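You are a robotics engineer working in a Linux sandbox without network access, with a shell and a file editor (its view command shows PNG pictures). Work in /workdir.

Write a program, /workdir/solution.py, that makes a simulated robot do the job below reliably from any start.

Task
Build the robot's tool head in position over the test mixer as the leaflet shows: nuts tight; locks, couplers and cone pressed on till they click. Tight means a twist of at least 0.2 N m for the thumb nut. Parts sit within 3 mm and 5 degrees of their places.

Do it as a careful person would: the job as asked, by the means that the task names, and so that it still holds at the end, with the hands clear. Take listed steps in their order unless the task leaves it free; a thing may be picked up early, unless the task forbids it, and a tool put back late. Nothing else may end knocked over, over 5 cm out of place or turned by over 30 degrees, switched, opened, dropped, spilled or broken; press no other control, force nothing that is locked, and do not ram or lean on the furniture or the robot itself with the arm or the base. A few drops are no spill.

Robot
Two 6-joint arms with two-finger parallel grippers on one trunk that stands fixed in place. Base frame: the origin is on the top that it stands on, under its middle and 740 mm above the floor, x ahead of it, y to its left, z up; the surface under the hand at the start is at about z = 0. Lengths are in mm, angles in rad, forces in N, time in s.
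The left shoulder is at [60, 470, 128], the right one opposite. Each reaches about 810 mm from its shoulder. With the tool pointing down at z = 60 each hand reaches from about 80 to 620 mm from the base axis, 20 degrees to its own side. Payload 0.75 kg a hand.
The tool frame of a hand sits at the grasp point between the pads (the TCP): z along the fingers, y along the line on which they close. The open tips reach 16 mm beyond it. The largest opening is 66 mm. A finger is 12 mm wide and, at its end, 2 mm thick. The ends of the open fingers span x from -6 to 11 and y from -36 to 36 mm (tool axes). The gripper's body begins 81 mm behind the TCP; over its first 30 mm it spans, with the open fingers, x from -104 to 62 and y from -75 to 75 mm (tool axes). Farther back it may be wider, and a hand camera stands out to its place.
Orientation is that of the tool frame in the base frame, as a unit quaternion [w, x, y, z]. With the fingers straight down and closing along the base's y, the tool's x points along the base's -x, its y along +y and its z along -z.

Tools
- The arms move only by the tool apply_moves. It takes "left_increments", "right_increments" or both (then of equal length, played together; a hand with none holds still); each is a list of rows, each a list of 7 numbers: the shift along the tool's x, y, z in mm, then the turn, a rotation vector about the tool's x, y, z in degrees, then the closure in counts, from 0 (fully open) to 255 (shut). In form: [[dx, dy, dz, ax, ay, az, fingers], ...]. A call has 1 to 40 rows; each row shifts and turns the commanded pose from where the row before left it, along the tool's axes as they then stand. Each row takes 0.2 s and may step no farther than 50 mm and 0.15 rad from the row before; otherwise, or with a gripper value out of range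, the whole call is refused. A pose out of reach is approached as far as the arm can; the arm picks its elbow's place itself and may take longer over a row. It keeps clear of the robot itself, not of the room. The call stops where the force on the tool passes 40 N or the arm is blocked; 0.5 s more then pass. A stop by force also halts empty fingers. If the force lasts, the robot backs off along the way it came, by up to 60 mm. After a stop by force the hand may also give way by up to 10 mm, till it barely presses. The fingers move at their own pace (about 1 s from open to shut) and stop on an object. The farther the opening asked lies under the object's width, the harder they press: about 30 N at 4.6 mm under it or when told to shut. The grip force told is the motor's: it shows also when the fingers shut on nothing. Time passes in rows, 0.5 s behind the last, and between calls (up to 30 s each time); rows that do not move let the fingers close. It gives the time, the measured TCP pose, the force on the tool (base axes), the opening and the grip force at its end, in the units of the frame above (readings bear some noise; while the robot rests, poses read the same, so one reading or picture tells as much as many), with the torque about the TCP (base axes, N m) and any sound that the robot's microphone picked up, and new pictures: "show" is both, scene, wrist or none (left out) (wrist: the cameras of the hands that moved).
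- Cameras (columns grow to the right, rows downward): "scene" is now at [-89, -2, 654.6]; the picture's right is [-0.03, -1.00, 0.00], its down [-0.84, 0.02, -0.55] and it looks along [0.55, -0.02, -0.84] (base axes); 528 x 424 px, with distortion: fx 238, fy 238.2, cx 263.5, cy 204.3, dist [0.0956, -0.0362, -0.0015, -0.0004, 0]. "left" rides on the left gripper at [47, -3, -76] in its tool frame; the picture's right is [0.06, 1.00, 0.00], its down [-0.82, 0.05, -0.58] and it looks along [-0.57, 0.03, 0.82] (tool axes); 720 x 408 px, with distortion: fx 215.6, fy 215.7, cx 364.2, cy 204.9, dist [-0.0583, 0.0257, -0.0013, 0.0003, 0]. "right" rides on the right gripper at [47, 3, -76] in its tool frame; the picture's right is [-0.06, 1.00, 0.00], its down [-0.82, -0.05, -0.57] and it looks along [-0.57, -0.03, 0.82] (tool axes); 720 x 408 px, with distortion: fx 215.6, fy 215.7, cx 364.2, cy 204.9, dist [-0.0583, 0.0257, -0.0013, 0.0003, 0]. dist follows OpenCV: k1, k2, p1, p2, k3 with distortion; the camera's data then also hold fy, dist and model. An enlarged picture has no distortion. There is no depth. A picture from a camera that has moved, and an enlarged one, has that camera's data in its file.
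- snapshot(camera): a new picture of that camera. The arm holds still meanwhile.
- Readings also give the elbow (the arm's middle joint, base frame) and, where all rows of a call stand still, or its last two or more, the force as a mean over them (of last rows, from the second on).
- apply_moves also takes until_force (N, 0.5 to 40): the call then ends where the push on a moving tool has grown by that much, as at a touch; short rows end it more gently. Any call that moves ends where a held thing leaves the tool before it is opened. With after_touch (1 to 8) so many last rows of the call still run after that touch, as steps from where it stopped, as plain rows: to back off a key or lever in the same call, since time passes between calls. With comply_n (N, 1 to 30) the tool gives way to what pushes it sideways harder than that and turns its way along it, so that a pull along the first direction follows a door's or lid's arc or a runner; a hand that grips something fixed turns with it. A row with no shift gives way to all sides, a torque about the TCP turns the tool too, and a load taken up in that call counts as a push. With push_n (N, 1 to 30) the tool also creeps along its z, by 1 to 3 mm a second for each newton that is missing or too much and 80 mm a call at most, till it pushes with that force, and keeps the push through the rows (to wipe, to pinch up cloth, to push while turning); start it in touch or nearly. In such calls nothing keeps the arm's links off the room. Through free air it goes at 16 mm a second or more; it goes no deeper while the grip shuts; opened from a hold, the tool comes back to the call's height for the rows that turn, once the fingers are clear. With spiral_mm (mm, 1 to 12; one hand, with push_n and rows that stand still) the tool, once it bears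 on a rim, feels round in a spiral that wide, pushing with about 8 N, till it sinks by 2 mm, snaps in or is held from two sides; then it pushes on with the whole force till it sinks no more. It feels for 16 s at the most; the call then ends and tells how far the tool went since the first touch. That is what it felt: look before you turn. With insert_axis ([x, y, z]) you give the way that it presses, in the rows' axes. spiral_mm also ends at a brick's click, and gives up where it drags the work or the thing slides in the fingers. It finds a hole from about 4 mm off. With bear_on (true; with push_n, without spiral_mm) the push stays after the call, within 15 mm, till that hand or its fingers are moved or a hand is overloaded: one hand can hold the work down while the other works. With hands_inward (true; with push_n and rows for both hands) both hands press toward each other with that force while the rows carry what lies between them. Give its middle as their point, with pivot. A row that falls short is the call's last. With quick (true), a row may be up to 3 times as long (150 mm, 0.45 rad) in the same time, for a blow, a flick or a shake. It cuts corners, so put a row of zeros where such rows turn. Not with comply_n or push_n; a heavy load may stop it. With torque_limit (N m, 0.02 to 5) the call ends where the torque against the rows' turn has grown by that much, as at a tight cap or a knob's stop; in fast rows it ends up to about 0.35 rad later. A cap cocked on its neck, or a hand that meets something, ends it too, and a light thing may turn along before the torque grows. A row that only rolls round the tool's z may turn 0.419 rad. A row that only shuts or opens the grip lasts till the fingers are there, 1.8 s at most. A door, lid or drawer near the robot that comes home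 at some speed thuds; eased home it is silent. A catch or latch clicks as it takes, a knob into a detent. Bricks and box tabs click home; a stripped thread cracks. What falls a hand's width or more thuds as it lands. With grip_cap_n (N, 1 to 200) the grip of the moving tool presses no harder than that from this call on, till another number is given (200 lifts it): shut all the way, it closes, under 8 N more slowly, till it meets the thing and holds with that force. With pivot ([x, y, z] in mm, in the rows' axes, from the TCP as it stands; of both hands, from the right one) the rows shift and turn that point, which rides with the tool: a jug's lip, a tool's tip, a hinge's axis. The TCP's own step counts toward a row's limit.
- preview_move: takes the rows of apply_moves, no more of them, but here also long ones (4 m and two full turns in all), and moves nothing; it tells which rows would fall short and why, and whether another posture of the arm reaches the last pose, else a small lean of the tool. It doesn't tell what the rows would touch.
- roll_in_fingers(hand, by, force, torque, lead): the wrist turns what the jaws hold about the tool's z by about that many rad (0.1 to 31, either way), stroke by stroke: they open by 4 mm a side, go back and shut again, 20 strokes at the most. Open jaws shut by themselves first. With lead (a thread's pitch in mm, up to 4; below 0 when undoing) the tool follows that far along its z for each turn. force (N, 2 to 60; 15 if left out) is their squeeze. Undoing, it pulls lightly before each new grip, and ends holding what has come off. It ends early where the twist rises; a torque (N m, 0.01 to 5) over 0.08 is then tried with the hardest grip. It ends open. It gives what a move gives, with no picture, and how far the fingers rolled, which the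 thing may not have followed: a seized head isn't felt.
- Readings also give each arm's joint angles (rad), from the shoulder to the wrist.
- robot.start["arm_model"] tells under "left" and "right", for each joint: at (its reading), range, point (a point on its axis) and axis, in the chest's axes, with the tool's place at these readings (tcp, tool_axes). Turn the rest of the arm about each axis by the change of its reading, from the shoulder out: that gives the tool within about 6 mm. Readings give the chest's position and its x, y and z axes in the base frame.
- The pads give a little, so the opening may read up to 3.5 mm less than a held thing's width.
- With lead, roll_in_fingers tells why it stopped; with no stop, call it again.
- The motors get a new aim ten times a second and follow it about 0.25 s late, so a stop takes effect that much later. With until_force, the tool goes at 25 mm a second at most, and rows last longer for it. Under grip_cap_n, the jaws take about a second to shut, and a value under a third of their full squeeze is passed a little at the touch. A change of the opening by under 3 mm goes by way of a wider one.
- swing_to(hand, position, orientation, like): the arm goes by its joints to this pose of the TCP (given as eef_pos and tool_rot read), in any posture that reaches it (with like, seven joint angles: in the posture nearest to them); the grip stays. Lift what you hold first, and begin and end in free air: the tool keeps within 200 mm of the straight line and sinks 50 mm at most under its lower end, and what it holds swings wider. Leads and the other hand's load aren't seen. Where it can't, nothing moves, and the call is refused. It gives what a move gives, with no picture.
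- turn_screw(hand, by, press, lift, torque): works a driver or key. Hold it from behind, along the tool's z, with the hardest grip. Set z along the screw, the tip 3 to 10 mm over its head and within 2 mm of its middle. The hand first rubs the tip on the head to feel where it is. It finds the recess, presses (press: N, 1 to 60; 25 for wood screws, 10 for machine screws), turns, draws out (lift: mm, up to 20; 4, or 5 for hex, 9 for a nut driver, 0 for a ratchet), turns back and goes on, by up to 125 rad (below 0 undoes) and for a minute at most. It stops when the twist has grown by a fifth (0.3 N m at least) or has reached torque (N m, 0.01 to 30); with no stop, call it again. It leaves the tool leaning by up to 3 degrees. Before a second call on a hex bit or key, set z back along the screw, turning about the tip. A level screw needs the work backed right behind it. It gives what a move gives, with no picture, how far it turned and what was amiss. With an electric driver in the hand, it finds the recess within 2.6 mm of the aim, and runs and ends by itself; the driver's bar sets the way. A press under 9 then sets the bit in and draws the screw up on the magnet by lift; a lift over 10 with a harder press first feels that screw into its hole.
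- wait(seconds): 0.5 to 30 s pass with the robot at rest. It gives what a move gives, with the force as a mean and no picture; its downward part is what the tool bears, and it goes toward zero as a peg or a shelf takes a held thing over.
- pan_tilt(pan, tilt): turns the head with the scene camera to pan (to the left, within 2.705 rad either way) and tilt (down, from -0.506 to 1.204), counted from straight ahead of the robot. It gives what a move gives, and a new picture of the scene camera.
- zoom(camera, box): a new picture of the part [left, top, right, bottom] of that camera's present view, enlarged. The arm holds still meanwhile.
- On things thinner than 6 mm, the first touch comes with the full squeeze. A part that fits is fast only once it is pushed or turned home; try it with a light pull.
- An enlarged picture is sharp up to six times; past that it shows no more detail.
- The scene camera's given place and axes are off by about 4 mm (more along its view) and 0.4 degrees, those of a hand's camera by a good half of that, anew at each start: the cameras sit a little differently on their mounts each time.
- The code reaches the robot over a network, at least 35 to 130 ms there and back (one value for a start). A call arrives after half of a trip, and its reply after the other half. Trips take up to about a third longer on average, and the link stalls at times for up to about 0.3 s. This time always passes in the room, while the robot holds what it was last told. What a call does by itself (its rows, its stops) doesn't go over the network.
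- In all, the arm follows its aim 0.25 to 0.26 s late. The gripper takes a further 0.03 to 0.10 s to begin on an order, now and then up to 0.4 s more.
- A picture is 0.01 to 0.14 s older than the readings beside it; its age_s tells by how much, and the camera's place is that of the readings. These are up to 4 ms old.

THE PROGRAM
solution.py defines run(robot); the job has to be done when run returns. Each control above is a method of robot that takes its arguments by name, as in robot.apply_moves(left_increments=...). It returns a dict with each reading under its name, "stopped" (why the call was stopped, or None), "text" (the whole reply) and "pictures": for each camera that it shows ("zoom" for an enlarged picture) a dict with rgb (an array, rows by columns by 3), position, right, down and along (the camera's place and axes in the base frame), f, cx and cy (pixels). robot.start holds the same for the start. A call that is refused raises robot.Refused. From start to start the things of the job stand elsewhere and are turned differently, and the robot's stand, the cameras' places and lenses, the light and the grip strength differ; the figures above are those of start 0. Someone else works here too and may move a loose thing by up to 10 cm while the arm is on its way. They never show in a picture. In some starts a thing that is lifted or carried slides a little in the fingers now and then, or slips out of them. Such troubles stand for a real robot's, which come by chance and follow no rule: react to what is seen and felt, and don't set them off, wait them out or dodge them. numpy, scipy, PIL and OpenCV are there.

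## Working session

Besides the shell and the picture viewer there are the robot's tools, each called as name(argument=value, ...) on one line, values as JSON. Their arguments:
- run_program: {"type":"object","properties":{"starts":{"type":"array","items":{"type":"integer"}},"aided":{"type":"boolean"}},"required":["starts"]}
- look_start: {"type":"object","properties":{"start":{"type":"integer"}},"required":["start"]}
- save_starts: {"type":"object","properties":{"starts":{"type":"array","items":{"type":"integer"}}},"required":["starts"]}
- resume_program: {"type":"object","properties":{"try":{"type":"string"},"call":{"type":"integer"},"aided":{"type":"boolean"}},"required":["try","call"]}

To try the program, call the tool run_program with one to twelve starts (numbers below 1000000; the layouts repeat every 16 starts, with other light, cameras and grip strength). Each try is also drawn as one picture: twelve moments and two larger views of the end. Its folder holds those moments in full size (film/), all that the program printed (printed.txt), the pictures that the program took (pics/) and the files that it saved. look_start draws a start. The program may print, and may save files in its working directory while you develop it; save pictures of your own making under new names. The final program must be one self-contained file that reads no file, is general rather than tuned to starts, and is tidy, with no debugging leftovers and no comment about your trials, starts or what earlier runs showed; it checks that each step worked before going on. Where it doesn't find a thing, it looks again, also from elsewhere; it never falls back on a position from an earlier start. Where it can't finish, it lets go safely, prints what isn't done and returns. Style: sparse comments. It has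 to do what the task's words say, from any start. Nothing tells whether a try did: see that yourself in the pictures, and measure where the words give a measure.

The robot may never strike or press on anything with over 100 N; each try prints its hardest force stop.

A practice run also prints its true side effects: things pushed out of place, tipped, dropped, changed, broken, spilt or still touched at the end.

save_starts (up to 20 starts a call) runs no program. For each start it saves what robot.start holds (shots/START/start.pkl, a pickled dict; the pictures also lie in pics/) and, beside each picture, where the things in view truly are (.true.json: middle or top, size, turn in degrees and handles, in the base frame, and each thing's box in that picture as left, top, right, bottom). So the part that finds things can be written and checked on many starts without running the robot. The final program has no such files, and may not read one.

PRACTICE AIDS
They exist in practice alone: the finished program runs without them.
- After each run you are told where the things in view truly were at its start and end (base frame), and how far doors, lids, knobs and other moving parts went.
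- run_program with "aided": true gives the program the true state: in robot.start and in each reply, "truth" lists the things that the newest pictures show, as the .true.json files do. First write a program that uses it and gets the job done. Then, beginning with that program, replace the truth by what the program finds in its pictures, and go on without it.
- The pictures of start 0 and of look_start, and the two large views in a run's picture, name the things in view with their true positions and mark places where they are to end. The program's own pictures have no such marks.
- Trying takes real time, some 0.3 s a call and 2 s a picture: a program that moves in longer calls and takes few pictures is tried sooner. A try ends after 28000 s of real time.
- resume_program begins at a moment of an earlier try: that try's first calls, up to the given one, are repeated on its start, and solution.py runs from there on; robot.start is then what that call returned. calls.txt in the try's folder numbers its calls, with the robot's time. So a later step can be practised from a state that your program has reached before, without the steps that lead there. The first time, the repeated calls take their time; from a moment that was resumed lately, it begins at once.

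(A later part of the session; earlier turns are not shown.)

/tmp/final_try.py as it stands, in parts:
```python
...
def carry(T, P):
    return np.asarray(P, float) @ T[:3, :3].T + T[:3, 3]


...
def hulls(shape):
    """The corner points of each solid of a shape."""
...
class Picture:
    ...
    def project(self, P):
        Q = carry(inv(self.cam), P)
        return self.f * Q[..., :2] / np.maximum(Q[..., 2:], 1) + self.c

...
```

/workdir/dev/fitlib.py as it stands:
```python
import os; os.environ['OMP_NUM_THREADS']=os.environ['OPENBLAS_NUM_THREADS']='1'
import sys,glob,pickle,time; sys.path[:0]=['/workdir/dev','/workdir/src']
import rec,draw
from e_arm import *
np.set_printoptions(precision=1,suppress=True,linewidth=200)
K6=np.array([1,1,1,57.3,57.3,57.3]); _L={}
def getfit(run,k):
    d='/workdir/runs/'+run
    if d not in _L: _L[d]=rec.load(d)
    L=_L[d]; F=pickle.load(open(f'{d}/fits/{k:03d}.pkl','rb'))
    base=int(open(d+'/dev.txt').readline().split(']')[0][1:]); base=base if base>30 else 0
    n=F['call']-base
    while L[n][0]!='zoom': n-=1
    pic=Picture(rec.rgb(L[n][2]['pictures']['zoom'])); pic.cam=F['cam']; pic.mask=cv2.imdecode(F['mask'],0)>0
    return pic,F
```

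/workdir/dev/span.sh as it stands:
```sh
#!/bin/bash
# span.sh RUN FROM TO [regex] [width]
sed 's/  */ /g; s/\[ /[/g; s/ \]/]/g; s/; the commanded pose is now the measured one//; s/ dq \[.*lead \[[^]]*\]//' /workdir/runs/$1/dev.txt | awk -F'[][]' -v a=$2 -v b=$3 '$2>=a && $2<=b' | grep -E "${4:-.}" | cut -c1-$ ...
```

View /workdir/runs/031_start17/film.png

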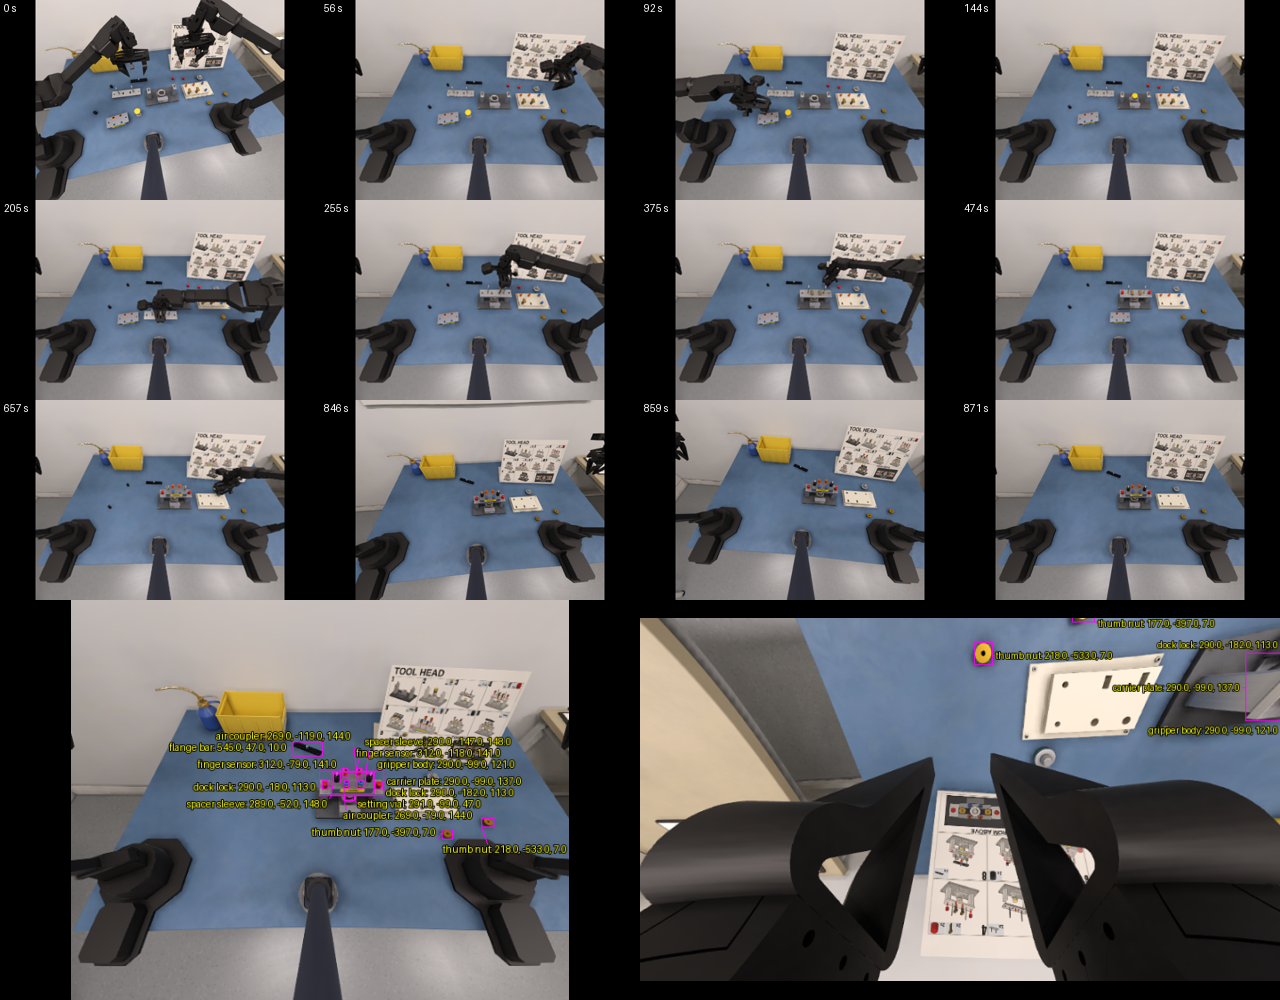

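```bash
cd /workdir; dev/span.sh 031_start11 562 700 '##|REPLY|cand thumb' 150 | grep -v "twist" | head -60; grep -n "fit#" runs/031_start11/dev.txt | sed 's/  */ /g' | awk -F'[][]' '$2>=598 && $2<=690' | cut -c1-70 | tr '\n' ';'
```

```text
[564] ## checked flange bar 0.87 [0.1 0.8 -1.8]
[564] ## STATE 9 call 564
[564] ## carry thumb nut right 1.22 [284.4 -477.4 -0.] [290.2 -47.5 166.] lean 0.00
[572] ## gripped thumb nut 26.00
[583] ## TROUBLE the right hand does not get to its place
[596] ## found changer cone [472.7 -321.8 0.] -0.00
[596] cand thumb nut [193.4 -419.9] -0.00 0.81 0.87 1.00
[596] cand thumb nut [135.7 -149.3] 0.00 0.79 0.87 1.00
[596] ## found thumb nut [193.4 -419.9 -0.] -0.00
[596] cand thumb nut [135.7 -149.3] 0.00 0.79 0.87 1.00
[596] ## found thumb nut [135.7 -149.3 -0.] 0.00
[596] ## carry thumb nut right 0.53 [135.2 -149.9 0.] [290.4 -143.5 166.] lean 0.00
[603] ## gripped thumb nut 25.60
[606] REPLY heard: thud / stopped in row 16 (right hand): the held thing left the tool
[606] ## TROUBLE the thumb nut slipped from the fingers
[614] ## found changer cone [472.5 -321.2 0.] -0.00
[614] cand thumb nut [193.2 -419.7] 0.00 0.81 0.85 1.00
[614] cand thumb nut [153.8 -143.6] -0.00 0.65 0.84 1.00
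[614] ## found thumb nut [193.2 -419.7 -0.] 0.00
[614] cand thumb nut [153.8 -143.6] -0.00 0.65 0.84 1.00
[614] cand thumb nut [588. 162.3] -0.00 0.61 0.31 0.53
[614] ## found thumb nut [153.8 -143.6 -0.] -0.00
[614] ## carry thumb nut right 0.61 [153.8 -143.6 -0.] [290.4 -143.5 166.] lean 0.00
[624] ## gripped thumb nut 25.00
[634] ## lowered thumb nut [2.3 2.3 10.]
[635] REPLY the right tool went since the first touch: [3.6, 2.5, -6.8] / stopped in row 2 (right hand): it sank and bears again, or is held from two 
[636] ## felt thumb nut [6. 4.8 3.3]
[637] ## stands [6.3 4.8 3.3] 1.99
[639] REPLY heard: thud
[641] ## TROUBLE the thumb nut did not stay on its seat
[648] ## found changer cone [473. -322. 0.] 0.00
[648] cand thumb nut [193.6 -420.] 0.00 0.79 0.87 1.00
[648] ## found thumb nut [193.6 -420. -0.] 0.00
[648] cand thumb nut [588.6 162.9] -0.00 0.62 0.30 0.52
[648] cand thumb nut [597.5 369.2] 0.00 0.85 0.35 0.37
[653] cand thumb nut [364.8 -209.6] -0.00 0.71 0.83 1.00
[653] ## found thumb nut [364.8 -209.6 -0.] -0.00
[653] ## carry thumb nut right 2.88 [364.8 -209.6 -0.] [290.2 -47.5 166.] lean 0.00
[661] ## gripped thumb nut 25.80
[665] ## SLID 0.66 [1.9 0.2 0.2 0. -0.6 -0.]
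[670] ## lowered thumb nut [-0.6 1.2 10.5]
[671] REPLY the right tool went since the first touch: [0.6, -0.5, -22.3] / stopped in row 2 (right hand): it sank and bears again, or is held from tw
[672] ## felt thumb nut [-0.1 -0.3 -12.1]
[673] ## SLID 0.70 [-1.7 -0.2 -6.7 -0. -3.3 0.]
[673] ## stands [0.6 1.7 -5.4] 1.46
[677] ## checked thumb nut 0.80 [-0. -0.8 -3.2]
[679] ## checked thumb nut 0.73 [0.2 -0.2 -3.9]
935:[598] fit#173 thumb nut 0.81 108 x [ 0.3 -0. -1. -0.1 -0. -0. ] sd;937:[600] fit#174 thumb nut 0.79 262 x [ 0. -0.1 -0.1 -0. -0. -0. ] sd;965:[617] fit#175 thumb nut 0.65 109 x [ 0.8 -3.4 -0.5 -0. 0. -0. ] sd;967:[619] fit#176 thumb nut 0.61 271 x [ 0. -1. -0.1 -0. 0. -0. ] sd [;978:[628] fit#177 held thumb nut 0.69 65 x [ 1. -0.1 0.1 -0. -0.6 0. ];979:[628] fit#178 dock 0.73 494 x [-0.1 -0.4 -0.1 -0. 0.1 0. ] sd [0.1;982:[630] fit#179 held thumb nut 0.49 116 x [-0.3 0.1 -0.1 -0. -0. -0.;983:[630] fit#180 dock 0.74 797 x [-0.1 0.2 -0. 0.1 0.1 -0. ] sd [0.1 ;992:[637] fit#181 held thumb nut 0.39 120 x [-0.1 -0. -0. -0. -0. 0. ];997:[641] fit#182 dock 0.77 697 x [-0. -0.2 -0.3 -0. 0. -0.1] sd [0.1 ;1008:[651] fit#183 dock 0.75 1050 x [ 0.1 -0.4 -0. -0. 0. -0. ] sd [0.;1018:[656] fit#184 thumb nut 0.70 105 x [ 0.2 2.6 -0.5 0. 0. 0. ] sd [;1020:[658] fit#185 thumb nut 0.61 244 x [ 0. 0.1 -0. -0. 0. 0. ] sd [0;1029:[665] fit#186 held thumb nut 0.66 66 x [ 1.9 0.2 0.2 0. -0.6 -0. ;1031:[665] fit#187 dock 0.79 297 x [-0.2 -0.3 0.1 -0.1 0.1 -0. ] sd [0;1034:[667] fit#188 held thumb nut 0.54 145 x [-0.6 -0. -0.1 0. 0.1 0. ;1035:[667] fit#189 dock 0.73 334 x [-0.2 0.1 0.2 -0. -0. -0. ] sd [0.1;1043:[673] fit#190 held thumb nut 0.70 116 x [-1.7 -0.2 -6.7 -0. -3.3 ;1048:[677] fit#191 dock 0.77 335 x [ 0.3 0.4 0.1 -0.1 0. 0. ] sd [0.1 ;1049:[677] fit#192 check thumb nut 0.80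 97 x [-0.8 0. -3.2 0.8 2. 0. ];1052:[679] fit#193 dock 0.71 528 x [ 0.1 0.2 -0.1 0. 0. 0. ] sd [0.2 0;1053:[679] fit#194 check thumb nut 0.73 94 x [-0.2 -0.2 -3.9 0.1 1.2 -;
```

```bash
cd /workdir; cat > dev/crop.py <<'E'
"""crop.py OUT RUN:K ... : raw crops about the fitted thing"""
from fitlib import *
ims=[]
for a in sys.argv[2:]:
    run,k=a.split(':'); pic,F=getfit(run,int(k)); sh,T=F['things'][0]; P=np.vstack([carry(F['move']@T,H) for H in hulls(sh)]); uv=pic.project(P)
    c=(uv.min(0)+uv.max(0))/2; r=np.ptp(uv,axis=0).max()*0.9
    M=np.array([[150/r,0,150-c[0]*150/r],[0,150/r,150-c[1]*150/r]]); im=cv2.warpAffine(pic.rgb,M,(300,300),flags=cv2.INTER_CUBIC)
    cv2.putText(im,k,(3,15),0,0.5,(0,255,0)); ims.append(im)
while len(ims)%4: ims.append(0*ims[0])
cv2.imwrite(sys.argv[1],np.vstack([np.hstack(ims[i:i+4]) for i in range(0,len(ims),4)])[...,::-1])
E
cd dev; r=031_start11; python3 crop.py m.png $r:174 $r:176 $r:179 $r:185 $r:188 $r:190 $r:192 $r:194; cd ..; dev/span.sh 031_start11 679 1373 '##|REPLY' 130 | awk '!/twist/ || NR%8==0' | head -50
```

```text
[679] ## checked thumb nut 0.73 [0.2 -0.2 -3.9]
[717] ## twist 25.90 4.46 0.71 0.02 [-1.4 0.2 -0.3]
[757] ## twist 25.50 2.70 0.72 0.04 [-1.8 0.3 0.2]
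[804] ## twist 25.70 0.94 0.71 0.05 [-0.4 0.9 0.]
[825] ## twist 25.60 0.09 0.58 0.00 [-1.5 0.5 -1.7]
[836] ## twist 25.40 -0.06 0.18 0.04 [-1.5 0.2 -1.7]
[848] ## twist 25.60 -0.21 -0.21 -0.00 [-0.9 0.1 -0.5]
[859] ## twist 25.30 -0.37 -0.55 0.02 [-0.5 -0. -1.1]
[867] ## twist 25.30 -0.52 0.41 0.02 [-1.7 -0.1 -1.1]
[879] ## twist 25.90 -0.67 0.03 0.02 [-1.7 -0. -0.3]
[890] ## twist 25.20 -0.82 -0.32 0.02 [-1. 0.9 0.9]
[898] ## twist 25.20 -0.97 0.63 0.07 [-0.2 0.7 1.1]
[912] ## twist 25.20 -1.12 0.15 0.04 [-1.2 0.9 0.5]
[923] ## twist 25.80 -1.27 -0.20 0.01 [-1.4 0.6 0.8]
[937] ## twist 24.90 -1.42 -0.56 -0.01 [-0.1 -0.1 2.7]
[945] ## twist 24.90 -1.57 0.39 0.06 [-0.5 0.4 2.8]
[957] ## twist 25.40 -1.72 0.03 -0.01 [-1.1 -0.7 1.2]
[968] ## twist 25.20 -1.87 -0.31 0.02 [-1.1 0. 0.8]
[976] ## twist 25.20 -2.03 0.64 0.05 [-1. 0.4 1.]
[988] ## twist 26.00 -2.18 0.27 0.04 [-2.2 -0.8 -0.3]
[1001] ## twist 25.70 -2.32 -0.21 0.07 [-1.1 -0.1 0.9]
[1009] ## twist 25.70 -2.48 0.74 0.03 [0.1 -0.3 1.]
[1022] ## twist 25.00 -2.63 0.27 0.02 [-1.9 -0.3 0.3]
[1033] ## twist 25.70 -2.78 -0.08 0.05 [-1.5 -0.6 -0.8]
[1044] ## twist 25.30 -2.93 -0.43 0.05 [-1.1 -1. -0.1]
[1052] ## twist 25.20 -3.08 0.52 0.03 [-1.7 0.4 -0.3]
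[1064] ## twist 25.80 -3.23 0.15 0.07 [-0.4 0.2 1.]
[1078] ## twist 26.10 -3.38 -0.32 0.02 [0.1 -0.1 0.3]
[1086] ## twist 26.10 -3.53 0.63 0.07 [-0.3 -0.3 0.2]
[1098] ## twist 25.50 -3.68 0.27 0.04 [-1.6 0. -1.]
[1105] ## checked thumb nut 0.73 [-0.9 -0.1 -3.]
[1105] ## TROUBLE the thumb nut is not fast
[1112] ## found thumb nut [193.5 -419.9 -0.] -0.00
[1115] ## checked thumb nut 0.75 [-0.8 0.1 -3.6]
[1118] ## twist 26.20 -3.76 -0.56 0.06 [0.2 0.2 -0.8]
[1126] ## twist 26.20 -3.91 0.39 0.05 [-0.4 0.4 -0.7]
[1142] ## checked thumb nut 0.73 [0. -0.5 -4.1]
[1142] ## carry thumb nut right 5.28 [193.5 -419.8 -0.] [135. -150. 0.] lean 30.00
[1150] ## gripped thumb nut 26.00
[1157] ## carry thumb nut right 0.66 [135.4 -150. 0.] [290.4 -143.5 166.] lean 0.00
[1165] ## gripped thumb nut 25.80
[1176] ## lowered thumb nut [-0.5 0.5 5.5]
[1177] ## stands [0. 0.5 5.3] 0.24
[1181] ## checked thumb nut 0.76 [-0.3 -0.2 6.4]
[1183] ## checked thumb nut 0.72 [-1.1 -0.5 8.1]
[1228] ## twist 25.80 4.25 0.70 0.01 [0.6 0.5 0.8]
[1269] ## twist 26.00 2.50 0.71 0.07 [-0.6 0.5 -0.7]
[1312] ## twist 25.60 0.74 0.70 0.06 [-0.7 0.2 -1.4]
[1335] ## twist 25.90 0.07 -0.57 0.10 [0.6 -0.2 -1.5]
[1345] ## checked thumb nut 0.78 [-0.4 0.5 -0.2]
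```

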